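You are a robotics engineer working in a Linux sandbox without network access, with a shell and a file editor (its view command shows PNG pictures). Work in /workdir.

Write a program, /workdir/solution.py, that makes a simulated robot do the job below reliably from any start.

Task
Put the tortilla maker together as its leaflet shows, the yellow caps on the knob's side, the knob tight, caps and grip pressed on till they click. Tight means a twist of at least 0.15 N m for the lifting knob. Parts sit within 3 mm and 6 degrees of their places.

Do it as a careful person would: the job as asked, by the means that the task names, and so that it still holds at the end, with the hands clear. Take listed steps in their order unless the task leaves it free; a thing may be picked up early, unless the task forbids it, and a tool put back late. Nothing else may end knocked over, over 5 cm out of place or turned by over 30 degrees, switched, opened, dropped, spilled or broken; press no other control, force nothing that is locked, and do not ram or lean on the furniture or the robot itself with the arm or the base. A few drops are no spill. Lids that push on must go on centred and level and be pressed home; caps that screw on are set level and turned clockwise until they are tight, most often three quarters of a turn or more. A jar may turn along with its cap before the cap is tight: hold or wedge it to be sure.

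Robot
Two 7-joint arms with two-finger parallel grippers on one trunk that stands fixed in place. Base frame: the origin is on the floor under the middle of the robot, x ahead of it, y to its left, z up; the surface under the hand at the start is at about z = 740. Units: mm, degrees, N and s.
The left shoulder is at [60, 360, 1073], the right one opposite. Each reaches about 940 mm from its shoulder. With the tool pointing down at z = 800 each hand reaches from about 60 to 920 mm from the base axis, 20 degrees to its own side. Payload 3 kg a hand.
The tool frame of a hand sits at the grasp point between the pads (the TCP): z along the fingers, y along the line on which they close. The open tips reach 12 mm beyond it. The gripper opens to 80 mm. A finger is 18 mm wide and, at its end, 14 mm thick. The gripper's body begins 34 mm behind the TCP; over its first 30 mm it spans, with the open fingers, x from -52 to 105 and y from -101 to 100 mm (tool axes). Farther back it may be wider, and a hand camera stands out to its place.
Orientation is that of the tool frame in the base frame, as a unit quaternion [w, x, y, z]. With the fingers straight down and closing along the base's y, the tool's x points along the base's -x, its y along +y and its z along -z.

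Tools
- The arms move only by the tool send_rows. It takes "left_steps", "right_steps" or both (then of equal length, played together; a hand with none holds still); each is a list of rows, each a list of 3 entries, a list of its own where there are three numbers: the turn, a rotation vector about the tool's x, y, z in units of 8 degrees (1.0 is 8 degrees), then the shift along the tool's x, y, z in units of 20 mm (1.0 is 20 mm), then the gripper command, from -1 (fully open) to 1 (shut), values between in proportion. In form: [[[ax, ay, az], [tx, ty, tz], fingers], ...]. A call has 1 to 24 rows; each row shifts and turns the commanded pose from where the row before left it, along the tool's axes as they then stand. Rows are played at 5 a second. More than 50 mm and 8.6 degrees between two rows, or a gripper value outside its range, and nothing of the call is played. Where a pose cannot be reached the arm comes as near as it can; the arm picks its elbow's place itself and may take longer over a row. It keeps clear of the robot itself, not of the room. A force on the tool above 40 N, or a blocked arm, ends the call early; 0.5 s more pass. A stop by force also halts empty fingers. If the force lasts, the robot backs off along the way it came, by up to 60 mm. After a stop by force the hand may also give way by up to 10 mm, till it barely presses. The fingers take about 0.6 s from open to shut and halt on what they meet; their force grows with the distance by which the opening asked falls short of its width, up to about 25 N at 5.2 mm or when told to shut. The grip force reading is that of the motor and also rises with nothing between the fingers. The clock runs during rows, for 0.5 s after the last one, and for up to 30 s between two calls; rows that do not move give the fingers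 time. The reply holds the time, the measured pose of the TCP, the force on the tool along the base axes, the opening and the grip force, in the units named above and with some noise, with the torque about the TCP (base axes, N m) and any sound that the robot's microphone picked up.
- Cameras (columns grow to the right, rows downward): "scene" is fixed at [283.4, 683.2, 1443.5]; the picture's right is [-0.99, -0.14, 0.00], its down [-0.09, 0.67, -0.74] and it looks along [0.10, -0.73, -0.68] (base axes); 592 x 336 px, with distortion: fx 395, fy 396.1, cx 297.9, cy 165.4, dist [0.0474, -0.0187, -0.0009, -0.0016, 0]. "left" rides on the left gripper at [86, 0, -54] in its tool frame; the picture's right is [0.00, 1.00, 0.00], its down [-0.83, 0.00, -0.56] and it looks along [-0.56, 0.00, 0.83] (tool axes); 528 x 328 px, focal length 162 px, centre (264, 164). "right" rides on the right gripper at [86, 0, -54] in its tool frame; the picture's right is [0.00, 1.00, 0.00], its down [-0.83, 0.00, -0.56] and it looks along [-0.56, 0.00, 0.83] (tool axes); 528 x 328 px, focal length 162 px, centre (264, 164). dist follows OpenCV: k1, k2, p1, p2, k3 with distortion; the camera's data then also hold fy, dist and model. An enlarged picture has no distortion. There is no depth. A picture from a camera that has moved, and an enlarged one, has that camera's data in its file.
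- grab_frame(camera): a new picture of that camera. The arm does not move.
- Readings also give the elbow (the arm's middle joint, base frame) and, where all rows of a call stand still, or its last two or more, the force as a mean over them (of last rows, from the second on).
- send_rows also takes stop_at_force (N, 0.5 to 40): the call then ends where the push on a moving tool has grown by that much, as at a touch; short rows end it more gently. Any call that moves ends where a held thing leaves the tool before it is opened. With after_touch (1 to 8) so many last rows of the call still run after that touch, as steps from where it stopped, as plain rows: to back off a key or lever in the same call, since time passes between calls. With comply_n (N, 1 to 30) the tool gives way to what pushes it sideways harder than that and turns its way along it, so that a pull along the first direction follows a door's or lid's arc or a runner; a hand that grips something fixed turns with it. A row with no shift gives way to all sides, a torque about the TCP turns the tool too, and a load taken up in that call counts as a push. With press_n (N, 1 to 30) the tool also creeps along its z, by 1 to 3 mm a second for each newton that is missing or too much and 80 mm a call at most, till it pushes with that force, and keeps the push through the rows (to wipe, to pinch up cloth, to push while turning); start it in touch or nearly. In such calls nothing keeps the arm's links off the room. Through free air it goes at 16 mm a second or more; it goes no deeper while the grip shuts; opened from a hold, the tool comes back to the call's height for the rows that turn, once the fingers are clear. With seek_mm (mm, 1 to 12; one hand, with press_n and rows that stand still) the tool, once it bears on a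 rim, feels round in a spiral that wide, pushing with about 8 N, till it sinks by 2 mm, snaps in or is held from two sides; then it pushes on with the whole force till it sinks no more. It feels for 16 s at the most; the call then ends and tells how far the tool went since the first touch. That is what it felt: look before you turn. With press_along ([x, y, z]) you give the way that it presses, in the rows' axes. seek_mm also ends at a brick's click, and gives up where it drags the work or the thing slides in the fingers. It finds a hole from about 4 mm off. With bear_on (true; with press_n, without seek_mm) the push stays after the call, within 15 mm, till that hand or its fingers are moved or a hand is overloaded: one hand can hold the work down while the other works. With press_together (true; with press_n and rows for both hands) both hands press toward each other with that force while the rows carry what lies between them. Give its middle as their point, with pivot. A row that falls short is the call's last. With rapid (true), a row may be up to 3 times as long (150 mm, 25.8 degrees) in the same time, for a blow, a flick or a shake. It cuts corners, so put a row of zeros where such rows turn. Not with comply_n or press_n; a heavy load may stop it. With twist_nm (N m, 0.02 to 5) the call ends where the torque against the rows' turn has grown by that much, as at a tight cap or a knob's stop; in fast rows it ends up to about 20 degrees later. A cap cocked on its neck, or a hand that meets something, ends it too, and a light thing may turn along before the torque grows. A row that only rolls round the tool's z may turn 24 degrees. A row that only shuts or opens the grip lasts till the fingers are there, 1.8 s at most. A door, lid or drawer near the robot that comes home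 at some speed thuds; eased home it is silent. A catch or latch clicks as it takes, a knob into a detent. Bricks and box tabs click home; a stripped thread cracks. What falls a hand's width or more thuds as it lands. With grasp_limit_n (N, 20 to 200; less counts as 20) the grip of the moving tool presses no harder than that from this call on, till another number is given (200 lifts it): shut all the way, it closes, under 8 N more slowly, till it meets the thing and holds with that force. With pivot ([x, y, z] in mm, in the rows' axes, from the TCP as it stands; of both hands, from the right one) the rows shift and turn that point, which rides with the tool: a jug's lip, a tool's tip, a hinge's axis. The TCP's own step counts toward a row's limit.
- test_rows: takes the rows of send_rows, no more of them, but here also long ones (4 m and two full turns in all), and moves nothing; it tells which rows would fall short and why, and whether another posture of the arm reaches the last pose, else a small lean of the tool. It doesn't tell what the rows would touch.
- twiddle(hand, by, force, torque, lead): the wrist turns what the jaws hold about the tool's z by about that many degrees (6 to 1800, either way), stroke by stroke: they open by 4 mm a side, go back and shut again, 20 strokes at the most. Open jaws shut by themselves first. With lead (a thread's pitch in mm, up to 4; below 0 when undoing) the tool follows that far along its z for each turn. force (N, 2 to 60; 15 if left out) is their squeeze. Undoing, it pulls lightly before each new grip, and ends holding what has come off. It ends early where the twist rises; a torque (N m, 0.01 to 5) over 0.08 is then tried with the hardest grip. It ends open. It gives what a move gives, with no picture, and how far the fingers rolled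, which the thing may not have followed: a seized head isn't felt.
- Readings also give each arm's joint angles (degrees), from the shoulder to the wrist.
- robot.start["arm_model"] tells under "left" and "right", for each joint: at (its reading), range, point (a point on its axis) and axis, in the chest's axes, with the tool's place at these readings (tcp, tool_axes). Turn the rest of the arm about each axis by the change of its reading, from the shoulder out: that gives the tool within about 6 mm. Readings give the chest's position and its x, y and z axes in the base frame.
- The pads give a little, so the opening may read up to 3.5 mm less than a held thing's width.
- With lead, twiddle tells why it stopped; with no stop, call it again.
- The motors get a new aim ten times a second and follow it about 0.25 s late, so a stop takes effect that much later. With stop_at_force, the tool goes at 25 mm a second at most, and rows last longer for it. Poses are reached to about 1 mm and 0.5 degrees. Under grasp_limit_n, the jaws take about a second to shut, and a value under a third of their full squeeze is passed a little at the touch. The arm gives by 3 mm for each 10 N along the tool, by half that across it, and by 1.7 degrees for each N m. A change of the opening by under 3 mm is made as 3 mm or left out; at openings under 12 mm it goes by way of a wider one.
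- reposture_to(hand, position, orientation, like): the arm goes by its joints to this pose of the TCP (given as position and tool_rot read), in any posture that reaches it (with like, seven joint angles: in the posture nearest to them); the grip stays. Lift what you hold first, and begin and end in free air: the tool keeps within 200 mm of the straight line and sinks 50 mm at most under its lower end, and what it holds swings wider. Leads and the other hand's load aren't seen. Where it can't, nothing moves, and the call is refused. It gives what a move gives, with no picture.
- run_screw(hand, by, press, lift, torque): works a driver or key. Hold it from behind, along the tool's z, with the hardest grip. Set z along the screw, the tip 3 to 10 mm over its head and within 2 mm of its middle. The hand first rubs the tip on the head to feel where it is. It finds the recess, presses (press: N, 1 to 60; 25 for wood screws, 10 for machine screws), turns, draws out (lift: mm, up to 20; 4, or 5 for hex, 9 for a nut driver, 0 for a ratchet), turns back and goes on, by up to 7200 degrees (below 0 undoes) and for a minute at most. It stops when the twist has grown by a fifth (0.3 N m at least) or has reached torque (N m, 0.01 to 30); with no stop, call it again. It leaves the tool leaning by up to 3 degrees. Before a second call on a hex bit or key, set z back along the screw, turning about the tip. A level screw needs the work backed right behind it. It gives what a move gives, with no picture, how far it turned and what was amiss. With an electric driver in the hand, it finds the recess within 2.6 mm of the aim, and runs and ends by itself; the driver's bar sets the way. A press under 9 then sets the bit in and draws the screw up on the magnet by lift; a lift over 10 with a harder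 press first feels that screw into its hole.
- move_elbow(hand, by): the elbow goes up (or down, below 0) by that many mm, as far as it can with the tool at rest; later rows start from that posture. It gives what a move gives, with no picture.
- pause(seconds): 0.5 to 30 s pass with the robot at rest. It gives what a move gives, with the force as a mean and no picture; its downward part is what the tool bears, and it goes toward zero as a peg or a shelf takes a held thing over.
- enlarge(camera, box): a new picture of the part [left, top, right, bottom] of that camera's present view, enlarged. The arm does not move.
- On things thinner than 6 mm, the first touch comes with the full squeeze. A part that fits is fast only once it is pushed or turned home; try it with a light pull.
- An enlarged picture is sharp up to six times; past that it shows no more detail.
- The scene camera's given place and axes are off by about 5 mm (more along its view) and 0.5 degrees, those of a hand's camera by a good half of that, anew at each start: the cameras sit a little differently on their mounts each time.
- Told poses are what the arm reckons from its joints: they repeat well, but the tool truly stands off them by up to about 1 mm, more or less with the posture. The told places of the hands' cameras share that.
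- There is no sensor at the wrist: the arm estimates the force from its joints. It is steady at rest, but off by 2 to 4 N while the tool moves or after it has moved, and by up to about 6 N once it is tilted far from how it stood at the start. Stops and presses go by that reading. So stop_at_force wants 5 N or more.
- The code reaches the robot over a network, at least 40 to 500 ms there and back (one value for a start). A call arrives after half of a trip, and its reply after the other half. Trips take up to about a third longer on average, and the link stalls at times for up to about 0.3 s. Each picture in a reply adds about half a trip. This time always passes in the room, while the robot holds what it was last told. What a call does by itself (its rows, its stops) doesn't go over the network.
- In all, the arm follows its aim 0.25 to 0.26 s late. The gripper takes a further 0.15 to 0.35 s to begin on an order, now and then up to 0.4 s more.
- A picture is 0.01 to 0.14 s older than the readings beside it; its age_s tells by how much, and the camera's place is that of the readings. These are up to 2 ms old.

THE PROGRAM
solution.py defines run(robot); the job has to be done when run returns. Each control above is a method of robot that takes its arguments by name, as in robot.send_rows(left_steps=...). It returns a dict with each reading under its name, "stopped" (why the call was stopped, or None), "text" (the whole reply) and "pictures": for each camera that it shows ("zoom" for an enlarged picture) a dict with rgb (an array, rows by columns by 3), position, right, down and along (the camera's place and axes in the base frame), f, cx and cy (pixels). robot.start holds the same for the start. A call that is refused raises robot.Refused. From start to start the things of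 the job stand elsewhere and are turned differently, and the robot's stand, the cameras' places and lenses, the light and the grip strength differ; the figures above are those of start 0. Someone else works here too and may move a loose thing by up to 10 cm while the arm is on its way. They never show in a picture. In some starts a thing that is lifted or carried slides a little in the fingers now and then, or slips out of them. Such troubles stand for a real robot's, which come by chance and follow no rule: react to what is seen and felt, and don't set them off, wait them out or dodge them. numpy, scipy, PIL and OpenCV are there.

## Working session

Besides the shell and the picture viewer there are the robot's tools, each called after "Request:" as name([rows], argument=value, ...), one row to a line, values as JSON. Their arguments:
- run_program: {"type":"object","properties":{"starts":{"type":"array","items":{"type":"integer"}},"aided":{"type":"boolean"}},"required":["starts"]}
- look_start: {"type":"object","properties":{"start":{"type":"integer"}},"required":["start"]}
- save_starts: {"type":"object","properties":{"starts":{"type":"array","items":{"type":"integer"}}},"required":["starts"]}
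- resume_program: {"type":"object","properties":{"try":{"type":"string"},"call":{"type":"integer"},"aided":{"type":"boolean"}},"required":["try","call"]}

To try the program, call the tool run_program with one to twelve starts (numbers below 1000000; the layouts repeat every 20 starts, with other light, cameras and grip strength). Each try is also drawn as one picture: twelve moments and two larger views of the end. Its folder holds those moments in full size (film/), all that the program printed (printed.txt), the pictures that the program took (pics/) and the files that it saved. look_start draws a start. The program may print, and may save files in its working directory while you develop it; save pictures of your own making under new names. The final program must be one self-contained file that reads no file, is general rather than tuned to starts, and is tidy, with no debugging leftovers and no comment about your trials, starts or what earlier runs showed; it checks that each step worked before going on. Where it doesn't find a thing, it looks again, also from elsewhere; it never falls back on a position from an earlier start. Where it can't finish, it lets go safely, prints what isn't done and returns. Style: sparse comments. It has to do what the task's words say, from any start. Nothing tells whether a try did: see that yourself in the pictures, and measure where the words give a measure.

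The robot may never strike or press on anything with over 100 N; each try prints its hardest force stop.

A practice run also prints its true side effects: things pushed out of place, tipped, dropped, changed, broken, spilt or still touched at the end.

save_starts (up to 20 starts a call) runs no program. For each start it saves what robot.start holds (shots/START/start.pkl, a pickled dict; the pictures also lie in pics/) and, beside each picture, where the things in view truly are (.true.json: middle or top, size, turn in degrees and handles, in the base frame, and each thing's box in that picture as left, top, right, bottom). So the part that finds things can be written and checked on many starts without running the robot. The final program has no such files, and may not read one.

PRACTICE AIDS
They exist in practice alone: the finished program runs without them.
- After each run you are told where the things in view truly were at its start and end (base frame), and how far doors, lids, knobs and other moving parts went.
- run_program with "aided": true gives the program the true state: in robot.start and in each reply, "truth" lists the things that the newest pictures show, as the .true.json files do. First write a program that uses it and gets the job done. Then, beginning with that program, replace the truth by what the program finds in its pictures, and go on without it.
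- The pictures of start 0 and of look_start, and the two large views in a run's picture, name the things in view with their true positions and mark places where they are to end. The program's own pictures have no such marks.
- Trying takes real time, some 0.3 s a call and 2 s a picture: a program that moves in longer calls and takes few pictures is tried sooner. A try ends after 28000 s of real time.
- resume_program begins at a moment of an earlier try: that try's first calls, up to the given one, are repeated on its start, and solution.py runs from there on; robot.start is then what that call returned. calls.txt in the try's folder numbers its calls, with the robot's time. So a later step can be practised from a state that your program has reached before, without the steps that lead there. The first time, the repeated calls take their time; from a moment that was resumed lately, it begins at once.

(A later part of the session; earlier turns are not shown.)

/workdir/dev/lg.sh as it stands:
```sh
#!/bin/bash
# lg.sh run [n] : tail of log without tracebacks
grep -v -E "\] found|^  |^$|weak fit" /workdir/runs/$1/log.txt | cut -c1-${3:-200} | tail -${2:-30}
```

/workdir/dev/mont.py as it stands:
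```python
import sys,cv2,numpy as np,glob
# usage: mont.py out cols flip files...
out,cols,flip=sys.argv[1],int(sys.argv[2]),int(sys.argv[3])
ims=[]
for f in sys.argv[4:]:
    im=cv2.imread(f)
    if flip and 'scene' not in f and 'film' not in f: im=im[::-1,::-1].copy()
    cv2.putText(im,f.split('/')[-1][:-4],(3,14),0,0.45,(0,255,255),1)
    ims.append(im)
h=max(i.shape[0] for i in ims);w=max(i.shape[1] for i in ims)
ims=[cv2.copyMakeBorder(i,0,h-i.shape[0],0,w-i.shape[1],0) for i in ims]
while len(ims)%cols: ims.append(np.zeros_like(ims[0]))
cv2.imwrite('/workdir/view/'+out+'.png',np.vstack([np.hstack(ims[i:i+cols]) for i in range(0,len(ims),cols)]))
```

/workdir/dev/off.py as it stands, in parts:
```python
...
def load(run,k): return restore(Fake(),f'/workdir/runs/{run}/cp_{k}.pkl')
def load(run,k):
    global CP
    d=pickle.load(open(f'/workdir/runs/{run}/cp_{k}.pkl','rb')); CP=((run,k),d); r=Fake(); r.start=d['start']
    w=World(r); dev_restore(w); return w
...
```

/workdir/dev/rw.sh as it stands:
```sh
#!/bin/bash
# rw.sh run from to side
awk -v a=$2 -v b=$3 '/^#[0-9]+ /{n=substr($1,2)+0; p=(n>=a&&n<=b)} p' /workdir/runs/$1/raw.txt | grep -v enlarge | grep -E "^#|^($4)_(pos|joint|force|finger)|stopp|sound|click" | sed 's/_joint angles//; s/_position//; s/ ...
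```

```bash
cd /workdir && dev/lg.sh 032_start4 8 220; grep -A14 "629.*FAILED" runs/032_start4/log.txt | grep -E "line|arm\." | cut -c1-120; dev/rw.sh 032_start4 624 629 right; echo; dev/lg.sh 032_start12 12 200; dev/rw.sh 032_start12 205 217 left
```

```text
[620 832s r1274] feed -46.30 [0. 0.] head [-45.99   0.08   0.39] F [-2.19 -1.01 -0.8 ] False base [-0.04  0.12 -0.  ] 0.16
[622 834s r1284] feed -28 [0. 0.] head [-28.18   0.13   1.6 ] F [-1.4  -0.41 -0.5 ] False base [ 0.09 -0.18  0.  ] 0.06
[624 837s r1292] feed -15.30 [0. 0.] head [-15.62  -0.01   1.3 ] F [-0.29 -1.   -1.8 ] False base [0.24 0.19 0.  ] 0.06
[626 840s r1302] feed 0.70 [0. 0.] head [ 0.46 -0.27  0.99] F [-1.31  0.69 -1.8 ] False base [ 0.13 -0.12 -0.  ] 0.01
[628 842s r1305]   > send_rows the right upper arm leant on something, up to 10 N
[629 843s r1306]   > send_rows the right upper arm leant on something, up to 28 N | stopped in row 2 (right hand): the arm was blocked (upper arm on something ou
[629 843s r1306] FAILED Failed('the right arm did not arrive (stopped in row 2 (right hand): the arm was blocked (upper arm on something outside); the commanded pose is now t 
[629 843s r1306] CHECKPOINT f629
    File "solution.py", line 1939, in persist
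    File "solution.py", line 1691, in fit_pin
    File "solution.py", line 1433, in release
      arm.go(raised(arm.aim, 25), 100)
    File "solution.py", line 939, in go

#625 send_rows {'stop_at_force': 6} right: [431.8, -5.8, 824.9] force: [0.7, 1.3, -1.8] finger_gap: 16.6 right: [146.8, -72.1, -101.1, 132.1, -96.0, 72.7, -169.3] 
#627 send_rows {} right: [431.7, -5.5, 825.8] force: [0.9, 1.1, -0.2] finger_gap: 26.5 right: [146.8, -72.1, -101.0, 132.1, -95.9, 72.7, -169.3] 
#628 send_rows {} right: [426.6, -5.2, 850.3] force: [0.0, 0.5, -1.5] finger_gap: 26.5 right: [145.5, -71.3, -97.5, 133.2, -93.3, 74.6, -169.7] 
#629 send_rows {} right: [425.7, -4.1, 857.4] force: [0.4, 0.3, 0.3] finger_gap: 26.5 right: [145.4, -70.9, -96.6, 133.3, -92.3, 75.0, -169.8] stopped in row 2 (right hand): the arm was blocked (upper arm on somet 

[205 296s r393] CHECKPOINT 5
[205 296s r403] take tall post left [511.34 264.65 754.5 ] 9.08 [100.84 100.84 -41.77]
[212 319s r418] advance [  0.18 -17.68 -17.68] moved [  0.5 -18.  -17.6] left -0.18 [-1.8 -1.9 -1. ] False
[213 321s r420] closed 20.00 42.3 [-1.6 -2.6 -1.3]
[217 327s r436]   > send_rows stopped in row 1 (left hand): the held thing left the tool;  is now the measured one
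[217 327s r436] FAILED Lost('the tall post slipped out of the fingers') 
[217 327s r436] CHECKPOINT f217
[218 328s r437]   > send_rows heard: thud, thud
[272 385s r514] gone ['tall post']
[272 385s r515] follow_base 0.83 0.91 0.05
[272 385s r519] FAILED Failed('the tall post is nowhere to be seen') 
[272 385s r519] CHECKPOINT f272

#206 reposture_to {'hand': 'right', 'position': [390.0, -370.0, 1040.0 left: [390.0, 370.0, 1040.1] force: [-1.8, -0.9, -0.3] finger_gap: 28.0 left: [-1.4, -38.1, -0.4, 158.8, -0.1, 59.3, -1.6] 
#207 reposture_to {'hand': 'left', 'position': [510.7920960728197, 317 left: [510.2, 317.1, 798.7] force: [-1.3, -2.5, -1.6] finger_gap: 28.0 left: [-13.7, 23.4, 6.9, 136.4, 63.3, 48.7, 28.1] 
#208 send_rows {} left: [510.2, 317.3, 799.0] force: [-1.3, -2.5, -1.6] finger_gap: 28.0 left: [-13.7, 23.3, 6.9, 136.4, 63.3, 48.6, 28.1] 
#211 send_rows {} left: [511.0, 316.4, 774.0] force: [-1.5, -2.2, 0.0] finger_gap: 28.0 left: [-13.7, 27.5, 7.2, 134.7, 64.9, 47.1, 25.5] 
#212 send_rows {'stop_at_force': 9} left: [511.5, 298.4, 756.4] force: [-1.8, -1.9, -1.0] finger_gap: 28.0 left: [-12.6, 30.4, 8.7, 133.7, 67.8, 44.8, 23.9] 
#213 send_rows {} left: [511.5, 298.5, 756.5] force: [-1.6, -2.6, -1.3] finger_gap: 20.0 left: [-12.6, 30.4, 8.7, 133.7, 67.8, 44.7, 23.9] 
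#214 send_rows {} left: [511.1, 298.5, 786.1] force: [0.7, -0.5, -0.2] finger_gap: 20.0 left: [-12.5, 25.4, 8.4, 135.9, 66.0, 46.4, 27.1] 
#215 send_rows {} left: [511.3, 298.6, 786.1] force: [0.7, -0.4, -0.1] finger_gap: 20.0 left: [-12.5, 25.4, 8.4, 135.9, 66.0, 46.4, 27.1] 
#217 send_rows {} left: [511.5, 298.4, 812.5] force: [-2.1, -1.7, -0.9] finger_gap: 0.0 left: [-12.3, 21.0, 8.1, 137.5, 64.4, 47.9, 30.0] stopped in row 1 (left hand): the held thing left the tool; the comman 
```

```bash
cd /workdir && dev/lg.sh 032_start9 200 190 | grep -v "  > " | sed -n '/CHECKPOINT 6/,$p' | head -64
```

```text
[218 223s r358] CHECKPOINT 6
[218 223s r360] take tall post right [ 647.87 -131.07  792.33] 1.32 [127.28 127.28  -0.  ]
[225 237s r371] advance [ -0.  -0. -25.] moved [  0.4   0.2 -25.1] left -0.10 [-2.9  0.2  0.9] False
[226 239s r373] closed 19.90 31.5 [-3.   0.3  1.2]
[228 245s r403] advance [-120.89   -0.     -0.  ] moved [-118.4   -1.1    0.5] left 2.49 [3.8 1.8 1.2] False
[233 250s r409] CHECKPOINT 7
[233 250s r409] take plate left [764.77 115.57 762.  ] 2.76 [127.28 127.28  -0.  ]
[241 265s r421] advance [  0.  -0. -25.] moved [ -0.2   0.4 -25.5] left -0.50 [-0.7  0.2 -1.6] False
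[242 266s r422] closed 30.00 31.2 [-0.4 -0.3 -1.4]
[252 273s r434] align plate daim [-0.04  0.77 -7.08] 0.25 hold [-2.78  0.18 36.18] base [ 636.39 -107.13  739.59] [  0.02  -0.01 -90.97]
[257 275s r438] align plate daim [ 0.02 -0.13  0.17] 0.05 hold [-2.79  0.06 36.19] base [ 636.39 -107.17  739.75] [  0.02  -0.02 -90.98]
[259 280s r444] advance [ -0.  -0. -74.] moved [  0.2  -0.3 -73.6] left 0.40 [ 0.1  1.  -8.1] False
[260 281s r446] advance [-0.  -0.  -7.5] moved [-0.5 -0.1 -6.5] left 1.00 [-0.9  1.2 -6.5] False
[266 285s r451] check plate 0.93 [-0.32 -1.25 -0.48] [-0.07  0.29  0.02]
[266 285s r451] CHECKPOINT 8
[270 294s r459] true_up plate 0.93 [-0.52 -1.93  0.  ] [-0.51 -1.92  0.  ]
[270 294s r459] take plate left [ 651.33 -108.02  785.74] 3.25 [127.28 127.28  -0.  ]
[273 304s r466] advance [ -0.   0. -25.] moved [  0.   -0.1 -25.1] left -0.10 [ 0.   0.8 -1.5] False
[274 306s r468] closed 30.00 31.0 [-0.9  1.5 -1.3]
[283 318s r483] true_up plate 0.94 [ 0.24 -0.07  0.  ] [0.45 0.   0.  ]
[283 318s r483] take pin right [ 539.26 -318.78  754.5 ] 6.06 [  0. 180.   0.]
[291 332s r493] advance [ -0.   0. -25.] moved [ -0.3  -0.4 -25.1] left -0.10 [-2.3 -0.9  0.5] False
[292 333s r495] closed 16.60 31.1 [-1.2 -0.9  0.9]
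[303 344s r513] anchor [0.02 0.19 0.  ]
[303 344s r513] align pin daim [ 0.18 -7.58 -0.26] 0.52 hold [ 6.13 -0.04  6.32] base [ 636.34 -107.86  739.24] [ -0.    -0.   -91.37]
[308 346s r517] anchor [-0.05  0.09  0.  ]
[308 346s r517] align pin daim [ 0.17 -0.52 -0.07] 0.04 hold [ 6.23 -0.02  6.25] base [ 636.52 -108.22  739.24] [ -0.    -0.   -91.41]
[311 349s r520] feed -80 [0.09 0.  ] head [-79.71  -0.21   0.3 ] F [-1.47 -1.14 -0.1 ] False base [ 0.08 -0.21 -0.  ] 0.16
[313 351s r524] feed -67.30 [0.06 0.  ] head [-66.97   0.17  -0.61] F [-1.01  0.38  0.5 ] False base [-0.32 -0.76  0.  ] 0.13
[315 353s r529] feed -59 [0.04 0.  ] head [-58.75  -0.1   -0.31] F [ 0.01 -0.7   0.2 ] False base [ 0.09 -0.33 -0.  ] 0.04
[317 356s r537] feed -46.30 [0.03 0.  ] head [-49.14  -0.44  -0.62] F [-3.48 -1.07 -2.6 ] True base [-0.29 -0.01  0.  ] 0.00
[319 358s r545] feed -28 [0.02 0.  ] head [-49.14  -2.16   0.98] F [-0.87 -1.52  0.7 ] True base [ 7.13  0.84 -0.  ] 2.00
[321 359s r549] feed -51.64 [ 0.22 -0.22] head [-52.16   0.22  -0.73] F [-1.   -1.86  1.2 ] False base [0.23 0.34 0.  ] 0.03
[323 360s r554] feed -28 [ 0.22 -0.22] head [-49.42  -0.77  -0.51] F [-0.8  -0.04 -1.4 ] True base [0.58 0.26 0.  ] 0.10
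[325 362s r558] feed -51.92 [-0.4   0.04] head [-51.59   0.21  -0.62] F [0.32 1.42 1.1 ] False base [-0.06 -0.4   0.  ] 0.04
[327 364s r564] feed -28 [-0.4   0.04] head [-49.59  -1.46  -0.01] F [0.97 0.55 1.7 ] True base [ 2.04  0.61 -0.  ] 0.66
[329 365s r568] feed -52.09 [0.43 0.32] head [-53.24   0.23  -0.6 ] F [-1.57 -2.01  0.2 ] False base [0.23 0.53 0.  ] 0.00
[331 367s r574] feed -28 [0.43 0.32] head [-49.88  -0.14  -0.2 ] F [-0.23 -1.12 -0.7 ] True base [ 0.86 -0.15  0.  ] 0.46
[333 368s r577] feed -52.38 [-0.08 -0.59] head [-53.19  -0.24  -0.72] F [-2.06 -1.96  2.1 ] False base [ 1.11  0.13 -0.  ] 0.01
[335 371s r589] feed -28 [-0.08 -0.59] head [-27.4   -0.04  -1.  ] F [-2.06  0.75  0.6 ] False base [-0.16 -0.05  0.  ] 0.09
[337 373s r596] feed -15.30 [-0.06 -0.41] head [-18.3   -0.84  -0.3 ] F [-4.1  -0.11  1.3 ] False base [0.35 0.31 0.  ] 0.20
[339 375s r603] feed 0.70 [-0.04 -0.29] head [-4.86 -0.71 -0.4 ] F [-0.05 -0.61  1.2 ] True base [-5.21  0.1  -0.  ] 2.01
[341 376s r607] feed -7.36 [ 0.16 -0.51] head [-5.82  0.63 -0.64] F [2.32 2.58 0.7 ] False base [-0.74  0.41  0.  ] 0.08
[343 378s r612] feed 0.70 [ 0.16 -0.51] head [-4.84  0.25 -0.62] F [-1.07 -1.23  0.9 ] True base [ 0.42  0.22 -0.  ] 0.04
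[345 380s r617] feed -7.34 [-0.46 -0.25] head [-5.28  0.44 -0.53] F [-0.41 -0.85  0.1 ] True base [-0.27 -0.04 -0.  ] 0.02
[347 381s r623] feed 0.70 [-0.46 -0.25] head [-5.25 -0.   -0.53] F [-1.89 -1.12  1.1 ] True base [ 1.15 -0.11  0.  ] 0.14
[349 382s r627] feed -7.75 [0.37 0.03] head [-6.65  0.36 -0.11] F [-1.36  2.16  0.3 ] False base [-0.36 -0.08  0.  ] 0.04
[351 384s r634] feed 0.70 [0.37 0.03] head [-5.94 -0.31 -0.22] F [ 0.01 -0.1  -0.4 ] True base [ 1.48  0.07 -0.  ] 0.41
[353 386s r639] feed -8.44 [-0.15 -0.88] head [-7.15  0.08 -0.72] F [1.56 1.2  0.  ] False base [-0.11 -0.23  0.  ] 0.02
[355 387s r644] feed 0.70 [-0.15 -0.88] head [-5.75 -0.09 -0.72] F [-0.41  2.47  2.  ] True base [ 0.95  0.78 -0.  ] 0.02
[357 388s r647] feed -8.25 [-0.4   0.28] head [-5.91  0.22 -0.48] F [-0.02  2.62  1.2 ] False base [-0.63 -0.66  0.  ] 0.04
[359 390s r653] feed 0.70 [-0.4   0.28] head [-5.18 -0.27 -0.17] F [-1.01  1.69  1.8 ] True base [1.11 0.06 0.  ] 0.24
[361 391s r657] feed -7.68 [ 0.67 -0.48] head [-7.4   0.16 -0.02] F [-0.05 -1.22  1.6 ] False base [-0.46  0.55 -0.  ] 0.20
[363 393s r662] feed 0.70 [ 0.67 -0.48] head [-5.09  0.22 -0.22] F [-1.27  1.24  0.2 ] True base [ 0.65 -0.28  0.  ] 0.16
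[365 394s r666] feed -7.59 [-0.75 -0.66] head [-5.97  0.15 -0.22] F [ 0.52  1.48 -0.9 ] False base [-0.21 -0.07  0.  ] 0.03
[367 396s r672] feed 0.70 [-0.75 -0.66] head [-5.03  0.27 -0.41] F [-0.84 -0.51 -0.5 ] True base [ 1.31 -0.59 -0.  ] 0.29
[369 397s r676] feed -7.53 [0.25 0.51] head [-7.38  0.16 -0.32] F [0.19 2.35 0.2 ] False base [-0.19  0.42  0.  ] 0.01
[371 399s r682] feed 0.70 [0.25 0.51] head [-4.91 -0.04 -0.31] F [-1.82  1.57 -0.9 ] True base [ 0.26  0.18 -0.  ] 0.00
[373 400s r686] feed -7.41 [ 0.3  -1.12] head [-5.89  0.02 -0.31] F [ 0.71  0.7  -0.2 ] False base [-1.04 -0.03  0.  ] 0.06
[375 401s r691] feed 0.70 [ 0.3  -1.12] head [-5.52 -0.3  -0.4 ] F [1.82 1.46 0.2 ] True base [1.35 0.18 0.  ] 0.05
[377 402s r696] feed -8.02 [-0.9   0.11] head [-6.55  0.06 -0.44] F [ 0.62  1.39 -0.3 ] False base [-0.5   0.02 -0.  ] 0.01
[379 404s r701] feed 0.70 [-0.9   0.11] head [-5.52 -0.34 -0.04] F [ 0.15  0.42 -0.2 ] True base [ 1.51 -0.68  0.  ] 0.38
[381 406s r706] feed -8.02 [0.91 0.01] head [-8.12  0.33  0.08] F [1.92 0.67 0.7 ] False base [-0.49  0.66  0.  ] 0.05
[383 407s r711] feed 0.70 [0.91 0.01] head [-4.63  0.04  0.17] F [-1.21  0.74  4.4 ] True base [ 0.54  0.43 -0.  ] 0.01
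```

```bash
cd /workdir && ls runs/032_start12/film; python3 dev/mont.py out 3 0 runs/032_start12/fit_0210* runs/032_start12/fit_0216* runs/032_start12/film/{08,09,10,11}*; grep -E "take|FAILED|closed|heard" runs/032_start4/log.txt | cut -c1-150; grep -E "take|closed" runs/032_start12/log.txt | cut -c1-150
```

```text
00_0s.png
01_17s.png
02_39s.png
03_59s.png
04_94s.png
05_114s.png
06_145s.png
07_185s.png
08_224s.png
09_266s.png
10_331s.png
11_385s.png
[64 42s r114] take liner right [ 606.41 -281.43  750.5 ] 3.74 [-127.28  127.28    0.  ]
[72 74s r131] closed 6.60 33.4 [0.  0.4 0.5]
[92 92s r154] take short post right [376.72 -66.61 772.5 ] 2.35 [  0. 180.   0.]
[101 105s r163] closed 30.00 33.0 [0.4 0.9 4. ]
[123 123s r192] take short post left [342.01 308.08 772.5 ] 3.67 [-119.27  119.27   15.7 ]
[132 140s r204] closed 20.00 32.9 [ 1.  -0.9  0.9]
[156 178s r286] take tall post right [364.32 -17.57 784.5 ] 1.32 [-127.28  127.28    0.  ]
[165 196s r297] closed 20.00 33.3 [-0.4  0.2  1. ]
[187 215s r330] take tall post left [607.69 402.55 784.5 ] 1.76 [-180.    0.    0.]
[196 229s r339] closed 30.00 33.5 [ 0.4 -2.3  1.4]
[218 248s r365] take plate left [538.93 141.57 762.  ] 2.05 [127.28 127.28  -0.  ]
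[226 259s r374] closed 30.00 33.1 [0.  0.6 3. ]
[254 290s r417] take plate left [549.35 -53.48 786.05] 2.56 [127.28 127.28  -0.  ]
[258 302s r427] closed 30.00 33.5 [-0.1  0.8  0.7]
[270 317s r448] take pin right [ 420.99 -303.55  754.5 ] 6.15 [  0. 180.   0.]
[279 332s r459] closed 16.70 33.1 [0.2 0.8 0.7]
[315 365s r529] take knob right [ 613.9 -420.1  751.5] 3.48 [127.28 127.28  -0.  ]
[324 380s r540] closed 26.80 33.4 [ 0.8 -0.6  1.6]
[470 561s r860] take plate right [550.74 -54.96 786.05] 2.21 [127.28 127.28  -0.  ]
[475 572s r870] closed 30.00 32.9 [-2.  -0.9  3. ]
[484 581s r884] take lever left [612.07 279.99 750.5 ] 2.87 [127.28 127.28  -0.  ]
[493 596s r896] closed 30.00 32.9 [ 2.  -1.  -0.2]
[520 619s r928] take lever left [552.04 -53.32 819.55] 2.36 [127.28 127.28  -0.  ]
[524 627s r934] closed 30.00 33.1 [ 2.4  0.1 -0.6]
[534 636s r949] take lever left [550.81 -51.9  819.55] 2.36 [127.28 127.28  -0.  ]
[538 643s r956] closed 30.00 33.5 [ 1.8 -0.8  1.1]
[547 651s r968] take lever left [552.22 -52.8  819.55] 2.36 [127.28 127.28  -0.  ]
[551 658s r974] closed 30.00 33.2 [1.1 0.5 0.2]
[563 669s r994] take pin right [ 382.22 -293.7   754.5 ] 5.65 [  0. 180.   0.]
[572 684s r1006] closed 16.60 33.3 [ 0.6 -0.1  1.3]
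[629 843s r1306] FAILED Failed('the right arm did not arrive (stopped in row 2 (right hand): the arm was blocked (upper arm on something outside); the
[64 64s r133] take liner right [ 734.75 -349.91  750.5 ] 2.64 [-127.28  127.28    0.  ]
[72 100s r151] closed 6.50 41.5 [ 0.6 -0.9  1.9]
[92 122s r181] take short post right [525.89 -24.86 772.5 ] 1.43 [  0. 180.   0.]
[100 136s r189] closed 30.00 41.9 [-0.7  1.3  1.5]
[122 161s r227] take short post left [659.15 306.19 772.5 ] 2.21 [127.28 127.28  -0.  ]
[131 186s r241] closed 20.00 41.2 [-0.6 -2.1  0.2]
[144 212s r290] take short post right [516.34 -68.24 772.41] 2.51 [-119.27 -119.27  -15.7 ]
[153 229s r300] closed 20.00 41.9 [-0.3  0.1  1.2]
[175 256s r350] take tall post right [595.57  25.65 784.5 ] 1.66 [  0. 180.   0.]
[183 271s r358] closed 30.00 41.7 [-0.5  0.5  0.8]
[205 296s r403] take tall post left [511.34 264.65 754.5 ] 9.08 [100.84 100.84 -41.77]
[213 321s r420] closed 20.00 42.3 [-1.6 -2.6 -1.3]
```

View /workdir/view/out.png

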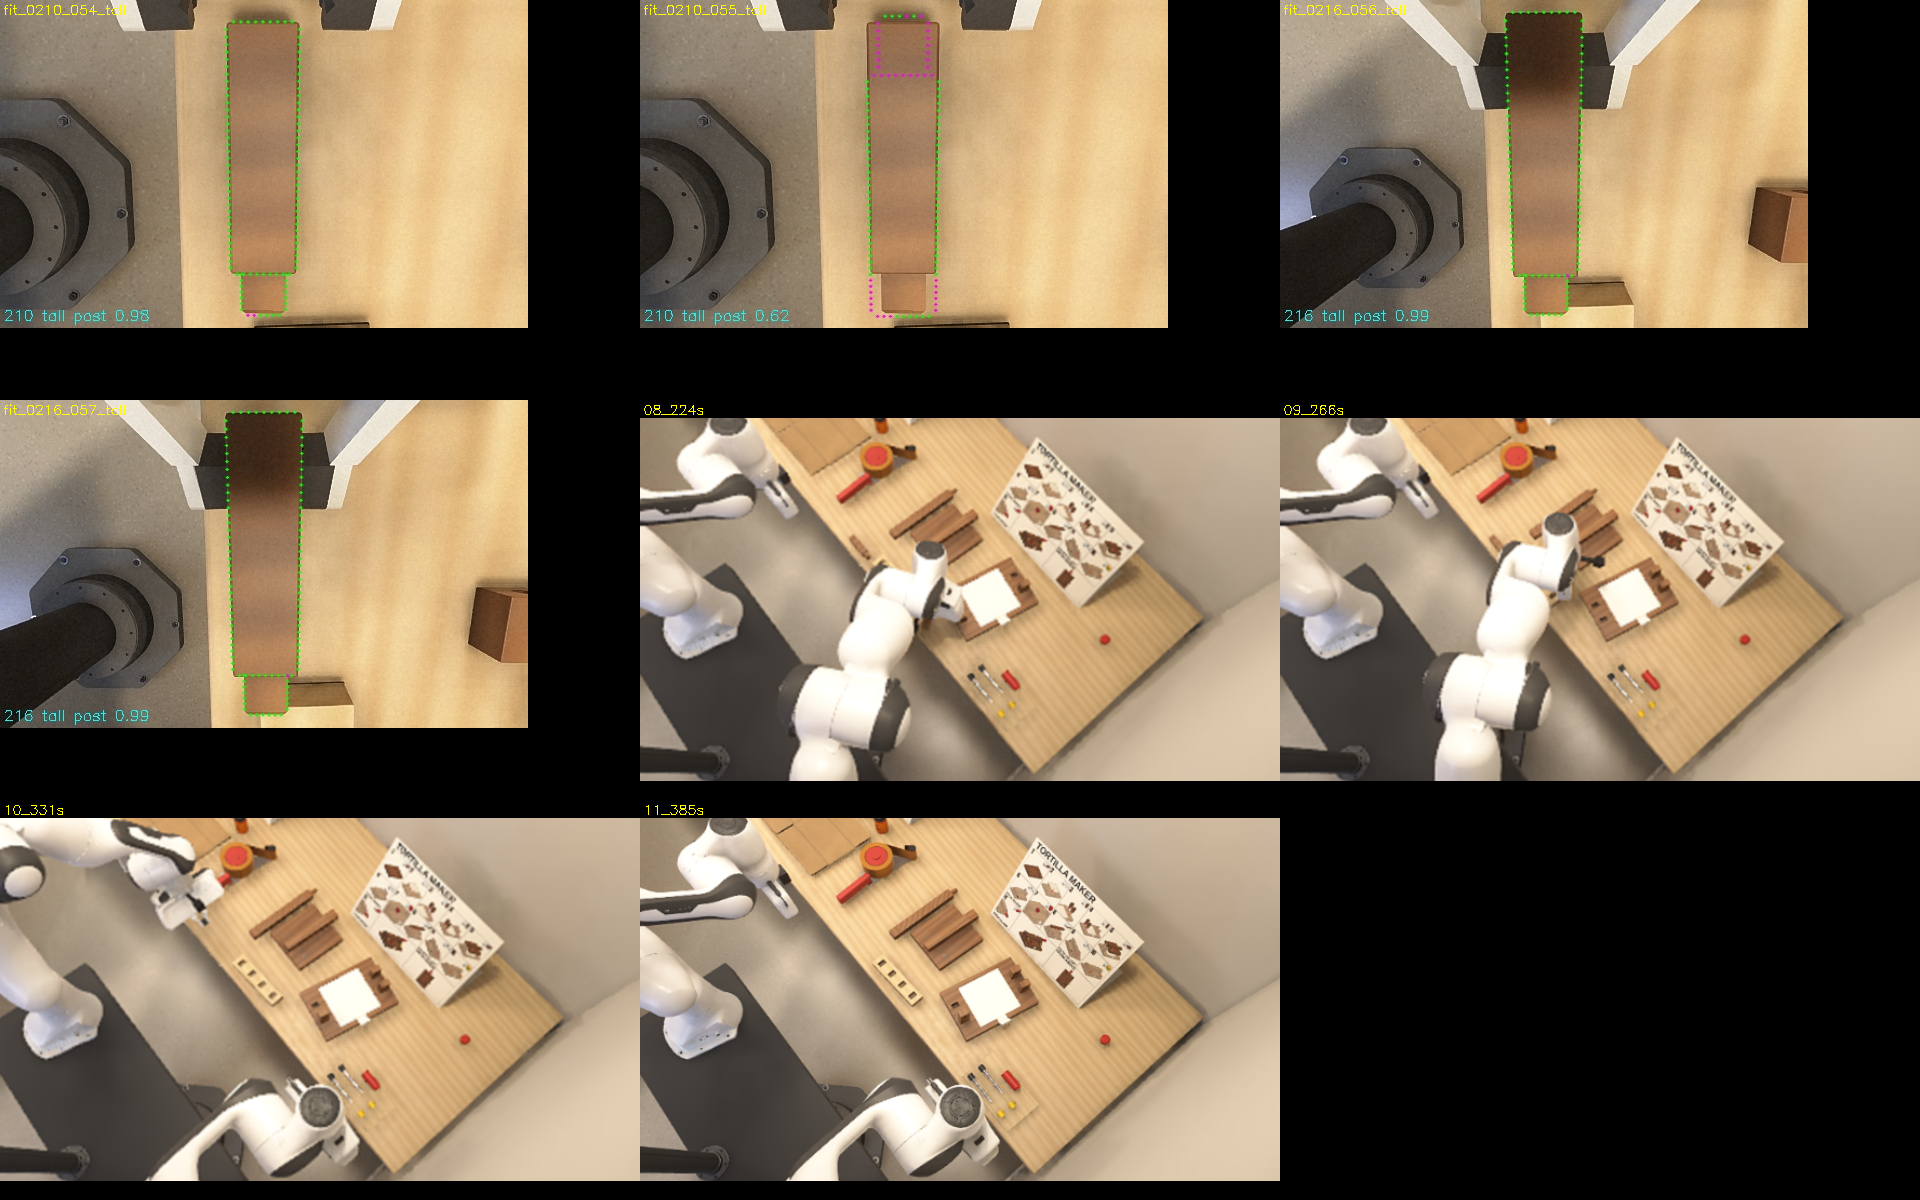

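```bash
cd /workdir && cat dev/t16.py; grep -E "take" runs/032_start3/log.txt | cut -c1-120; for s in 3 4 18 9; do echo $s; grep -E "^(left|right)_elbow" runs/032_start$s/raw.txt | tr -d '[],' | awk '{k=$1; if(!(k in a)||$3<a[k])a[k]=$3; if(!(k in b)||$3>b[k])b[k]=$3; if(!(k in c)||$4<c[k])c[k]=$4} END{for(k in a)print k,"y",a[k],b[k],"zmin",c[k]}'; done; python3 - <<'E'
import pickle
d=pickle.load(open('/workdir/shots/0/start.pkl','rb')); print(d['arm_model']['right']['range'])
E
```

```text
from sv import *
import time
class R: pass
def log(*a): pass
def fake_world(s):
    r=R(); r.start=pickle.load(open(f'shots/{s}/start.pkl','rb')); w=World(r); truth=layouts.load(s); w.things=true_things(truth)
    for t in w.things:
        if 'post' in t.kind and t.tilt>45:
            t.pose=shift(t.centre)@turn(Z,heading(t.pose[:3,0]))@(turn(X,90) if t.centre[2]>752 and t.tilt==90 else turn(Y,t.tilt))@shift(-t.shape.middle)
    B=w.base.pose
    front={0:708,1:855,2:891,3:667,4:742,5:887,6:764,7:867,8:1001,9:914,10:745,17:647,19:672}.get(s,B[0,3]+200)
    w.things.append(Thing('leaflet',shift(front,-40,745)@turn(Y,30)))
    H=w.all('holder'); hx,hy=(H[0].pose[:2,3] if H else (280,147)); 
    w.area=np.array([(round((hx-130)/50)*50+28,round((hy-147)/50)*50-516),(front+90,520)])
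    w.things.append(Thing("wall", shift(0, w.area[0, 1], 0), Shape().block((-400, -300, 0), (1500, -33, 2000), 2000)))
    return w
rolls=[turn(X,a) for a in (0,-12,12,-24,24)]
STEPS=[('liner',shift(0,0,20),[np.eye(4)],30*Z)]+[(k,shift(x,y,8),twins(k),30*Z) for k,y in(('short post',103),('tall post',-103)) for x in(-26,26)]+[('plate',shift(0,0,24),[np.eye(4)],80*Z),
('pin',shift(-54,103,57),rolls,-90*X),('knob',shift(55,-51,44),[turn(Z,a) for a in range(0,360,30)],20*Z),('lever',shift(0,0,69),[np.eye(4)],40*Z),('pin',shift(-54,-103,81),rolls,-90*X),
('cap',shift(36.3,103,57),rolls,30*X),('cap',shift(36.3,-103,81),rolls,30*X),('grip',shift(0,125,80)@turn(Z,90),rolls,35*Y)]
if __name__=='__main__':
  for s in map(int,sys.argv[1:]):
    w=fake_world(s); B=w.base.pose; o=f'{s} x={B[0,3]:.0f}: '; t0=time.time()
    for kind,seat,tw,entry in STEPS:
        goals=[B@seat@t for t in tw]; e=B[:3,:3]@entry
        if not w.loose(kind): o+=f'{kind[:3]}:none '; continue
        th=w.loose(kind)[0]; gs=picks(w,th); p=best_placing(th,gs,goals,e)
        if p: o+=f'{kind[:3]}:{p.arm.side[0]}{p.cost:.0f}/{lean((p.goal@p.tool)[:3,2],-Z):.0f} '
        else:
            p=plan_stopover(w,th,gs,goals,e); ok=best_placing(th,all_grasps(w,kind),goals,e)
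            o+=f'{kind[:3].upper()}:[{len(gs)} picks, goal {bool(ok)}, via {p and p.goal[:2,3].round().tolist()}] '
        th.pose=goals[0]; th.seated=True
    print(o,f'{time.time()-t0:.0f}s')
[64 35s r116] take liner right [ 552.92 -341.29  750.5 ] 2.65 [127.28 127.28  -0.  ]
[92 87s r163] take short post right [324.21  47.39 775.55] 2.01 [  0. 180.   0.]
[122 118s r199] take short post right [288.94 115.88 772.5 ] 3.39 [127.28 127.28  -0.  ]
[152 148s r243] take tall post left [484.25 291.69 784.5 ] 2.38 [127.28 127.28  -0.  ]
[184 186s r289] take tall post right [268.43 198.88 784.5 ] 4.43 [  0. 180.   0.]
[215 221s r327] take plate right [503.29 115.89 762.  ] 2.86 [127.28 127.28  -0.  ]
[251 257s r367] take pin right [ 375.9  -295.77  754.5 ] 6.14 [  0. 180.   0.]
[297 307s r447] take knob right [ 272.49 -440.87  751.5 ] 4.74 [ -39.   -145.55  -10.45]
[320 351s r494] take knob right [488.17  57.29 751.07] 4.26 [ 46.59 173.87  -0.  ]
[477 543s r799] take plate right [ 445.56 -117.5   785.29] 2.20 [127.28 127.28  -0.  ]
[492 560s r824] take lever left [513.43 230.96 750.5 ] 3.68 [127.28 127.28  -0.  ]
[528 598s r871] take lever left [ 441.93 -117.36  818.79] 3.22 [-127.28  127.28    0.  ]
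[544 619s r900] take pin right [ 335.9  -295.72  754.5 ] 6.94 [  -0. -170.   -0.]
[566 652s r935] take pin left [511.67  80.   747.67] 5.45 [  0. 180.   0.]
[610 698s r1020] take cap right [ 375.8  -386.32  754.5 ] 8.35 [-179.32    0.     15.69]
[656 759s r1128] take cap right [ 335.8  -386.27  754.5 ] 10.12 [-179.32    0.     15.69]
[695 805s r1212] take grip right [ 417.86 -331.66  758.5 ] 8.16 [-180.    0.    0.]
[742 864s r1318] take lever right [ 445.26 -117.9   818.79] 2.79 [127.28 127.28  -0.  ]
[756 882s r1339] take lever right [ 445.55 -116.82  818.79] 2.79 [127.28 127.28  -0.  ]
[770 900s r1362] take lever right [ 444.03 -116.98  818.79] 2.79 [127.28 127.28  -0.  ]
[786 919s r1390] take lever right [ 445.08 -117.28  818.79] 2.79 [127.28 127.28  -0.  ]
3
left_elbow: y 175.8 362.0 zmin 1274.9
right_elbow: y -441.1 -97.0 zmin 1206.0
4
left_elbow: y 195.0 376.0 zmin 1192.1
right_elbow: y -464.0 -100.0 zmin 1131.9
18
left_elbow: y 112.9 366.0 zmin 1159.0
right_elbow: y -386.0 -163.9 zmin 1131.0
9
left_elbow: y 171.8 363.1 zmin 1163.0
right_elbow: y -363.0 -130.0 zmin 1123.1
[[-164.0, 164.0], [-99.0, 99.0], [-164.0, 164.0], [6.0, 174.0], [-164.0, 164.0], [-33.0, 179.0], [-209.0, 119.0]]
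```

```bash
cd /workdir && awk '/^#[0-9]+ /{n=substr($1,2)+0} (n==575||n==576||n==577||n==578||n==590||n==600||n==628||n==629)' runs/032_start4/raw.txt | grep -E "^#|right_(elbow|joint|pos)|leant" | cut -c1-420; python3 dev/mont.py out 2 0 runs/032_start4/film/11* runs/032_start4/pics/000_scene.png
```

```text
#575 enlarge {'camera': 'right', 'box': [185, 205, 341, 301]}
#576 send_rows {}
right_position: [393.0, -250.7, 909.9]
right_joint angles: [141.7, 31.7, -115.2, 161.6, 44.7, 42.6, 90.4]
right_elbow: [-1.0, -216.9, 1360.0]
#577 send_rows {}
right_position: [393.0, -250.2, 934.9]
right_joint angles: [142.4, 38.6, -117.5, 160.4, 46.0, 50.3, 88.8]
right_elbow: [-28.1, -199.9, 1344.1]
#578 send_rows {}
right_position: [392.3, -251.1, 960.2]
right_joint angles: [143.0, 43.7, -120.6, 159.2, 45.4, 56.7, 88.4]
right_elbow: [-48.1, -189.9, 1330.1]
#590 send_rows {}
right_position: [393.3, -250.8, 1260.2]
right_joint angles: [133.5, 52.8, -142.9, 122.6, 29.4, 102.1, 88.5]
right_elbow: [-50.1, -172.0, 1316.0]
#600 send_rows {}
right_position: [538.8, -43.3, 871.5]
right_joint angles: [158.3, -59.4, -106.1, 110.4, -76.2, 86.9, -108.6]
right_elbow: [352.9, -391.0, 1214.0]
#628 send_rows {}
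right_position: [426.6, -5.2, 850.3]
right_joint angles: [145.5, -71.3, -97.5, 133.2, -93.3, 74.6, -169.7]
right_elbow: [356.1, -463.9, 1163.8]
the right upper arm leant on something, up to 10 N
#629 send_rows {}
right_position: [425.7, -4.1, 857.4]
right_joint angles: [145.4, -70.9, -96.6, 133.3, -92.3, 75.0, -169.8]
right_elbow: [355.0, -464.0, 1167.9]
the right upper arm leant on something, up to 28 N
```

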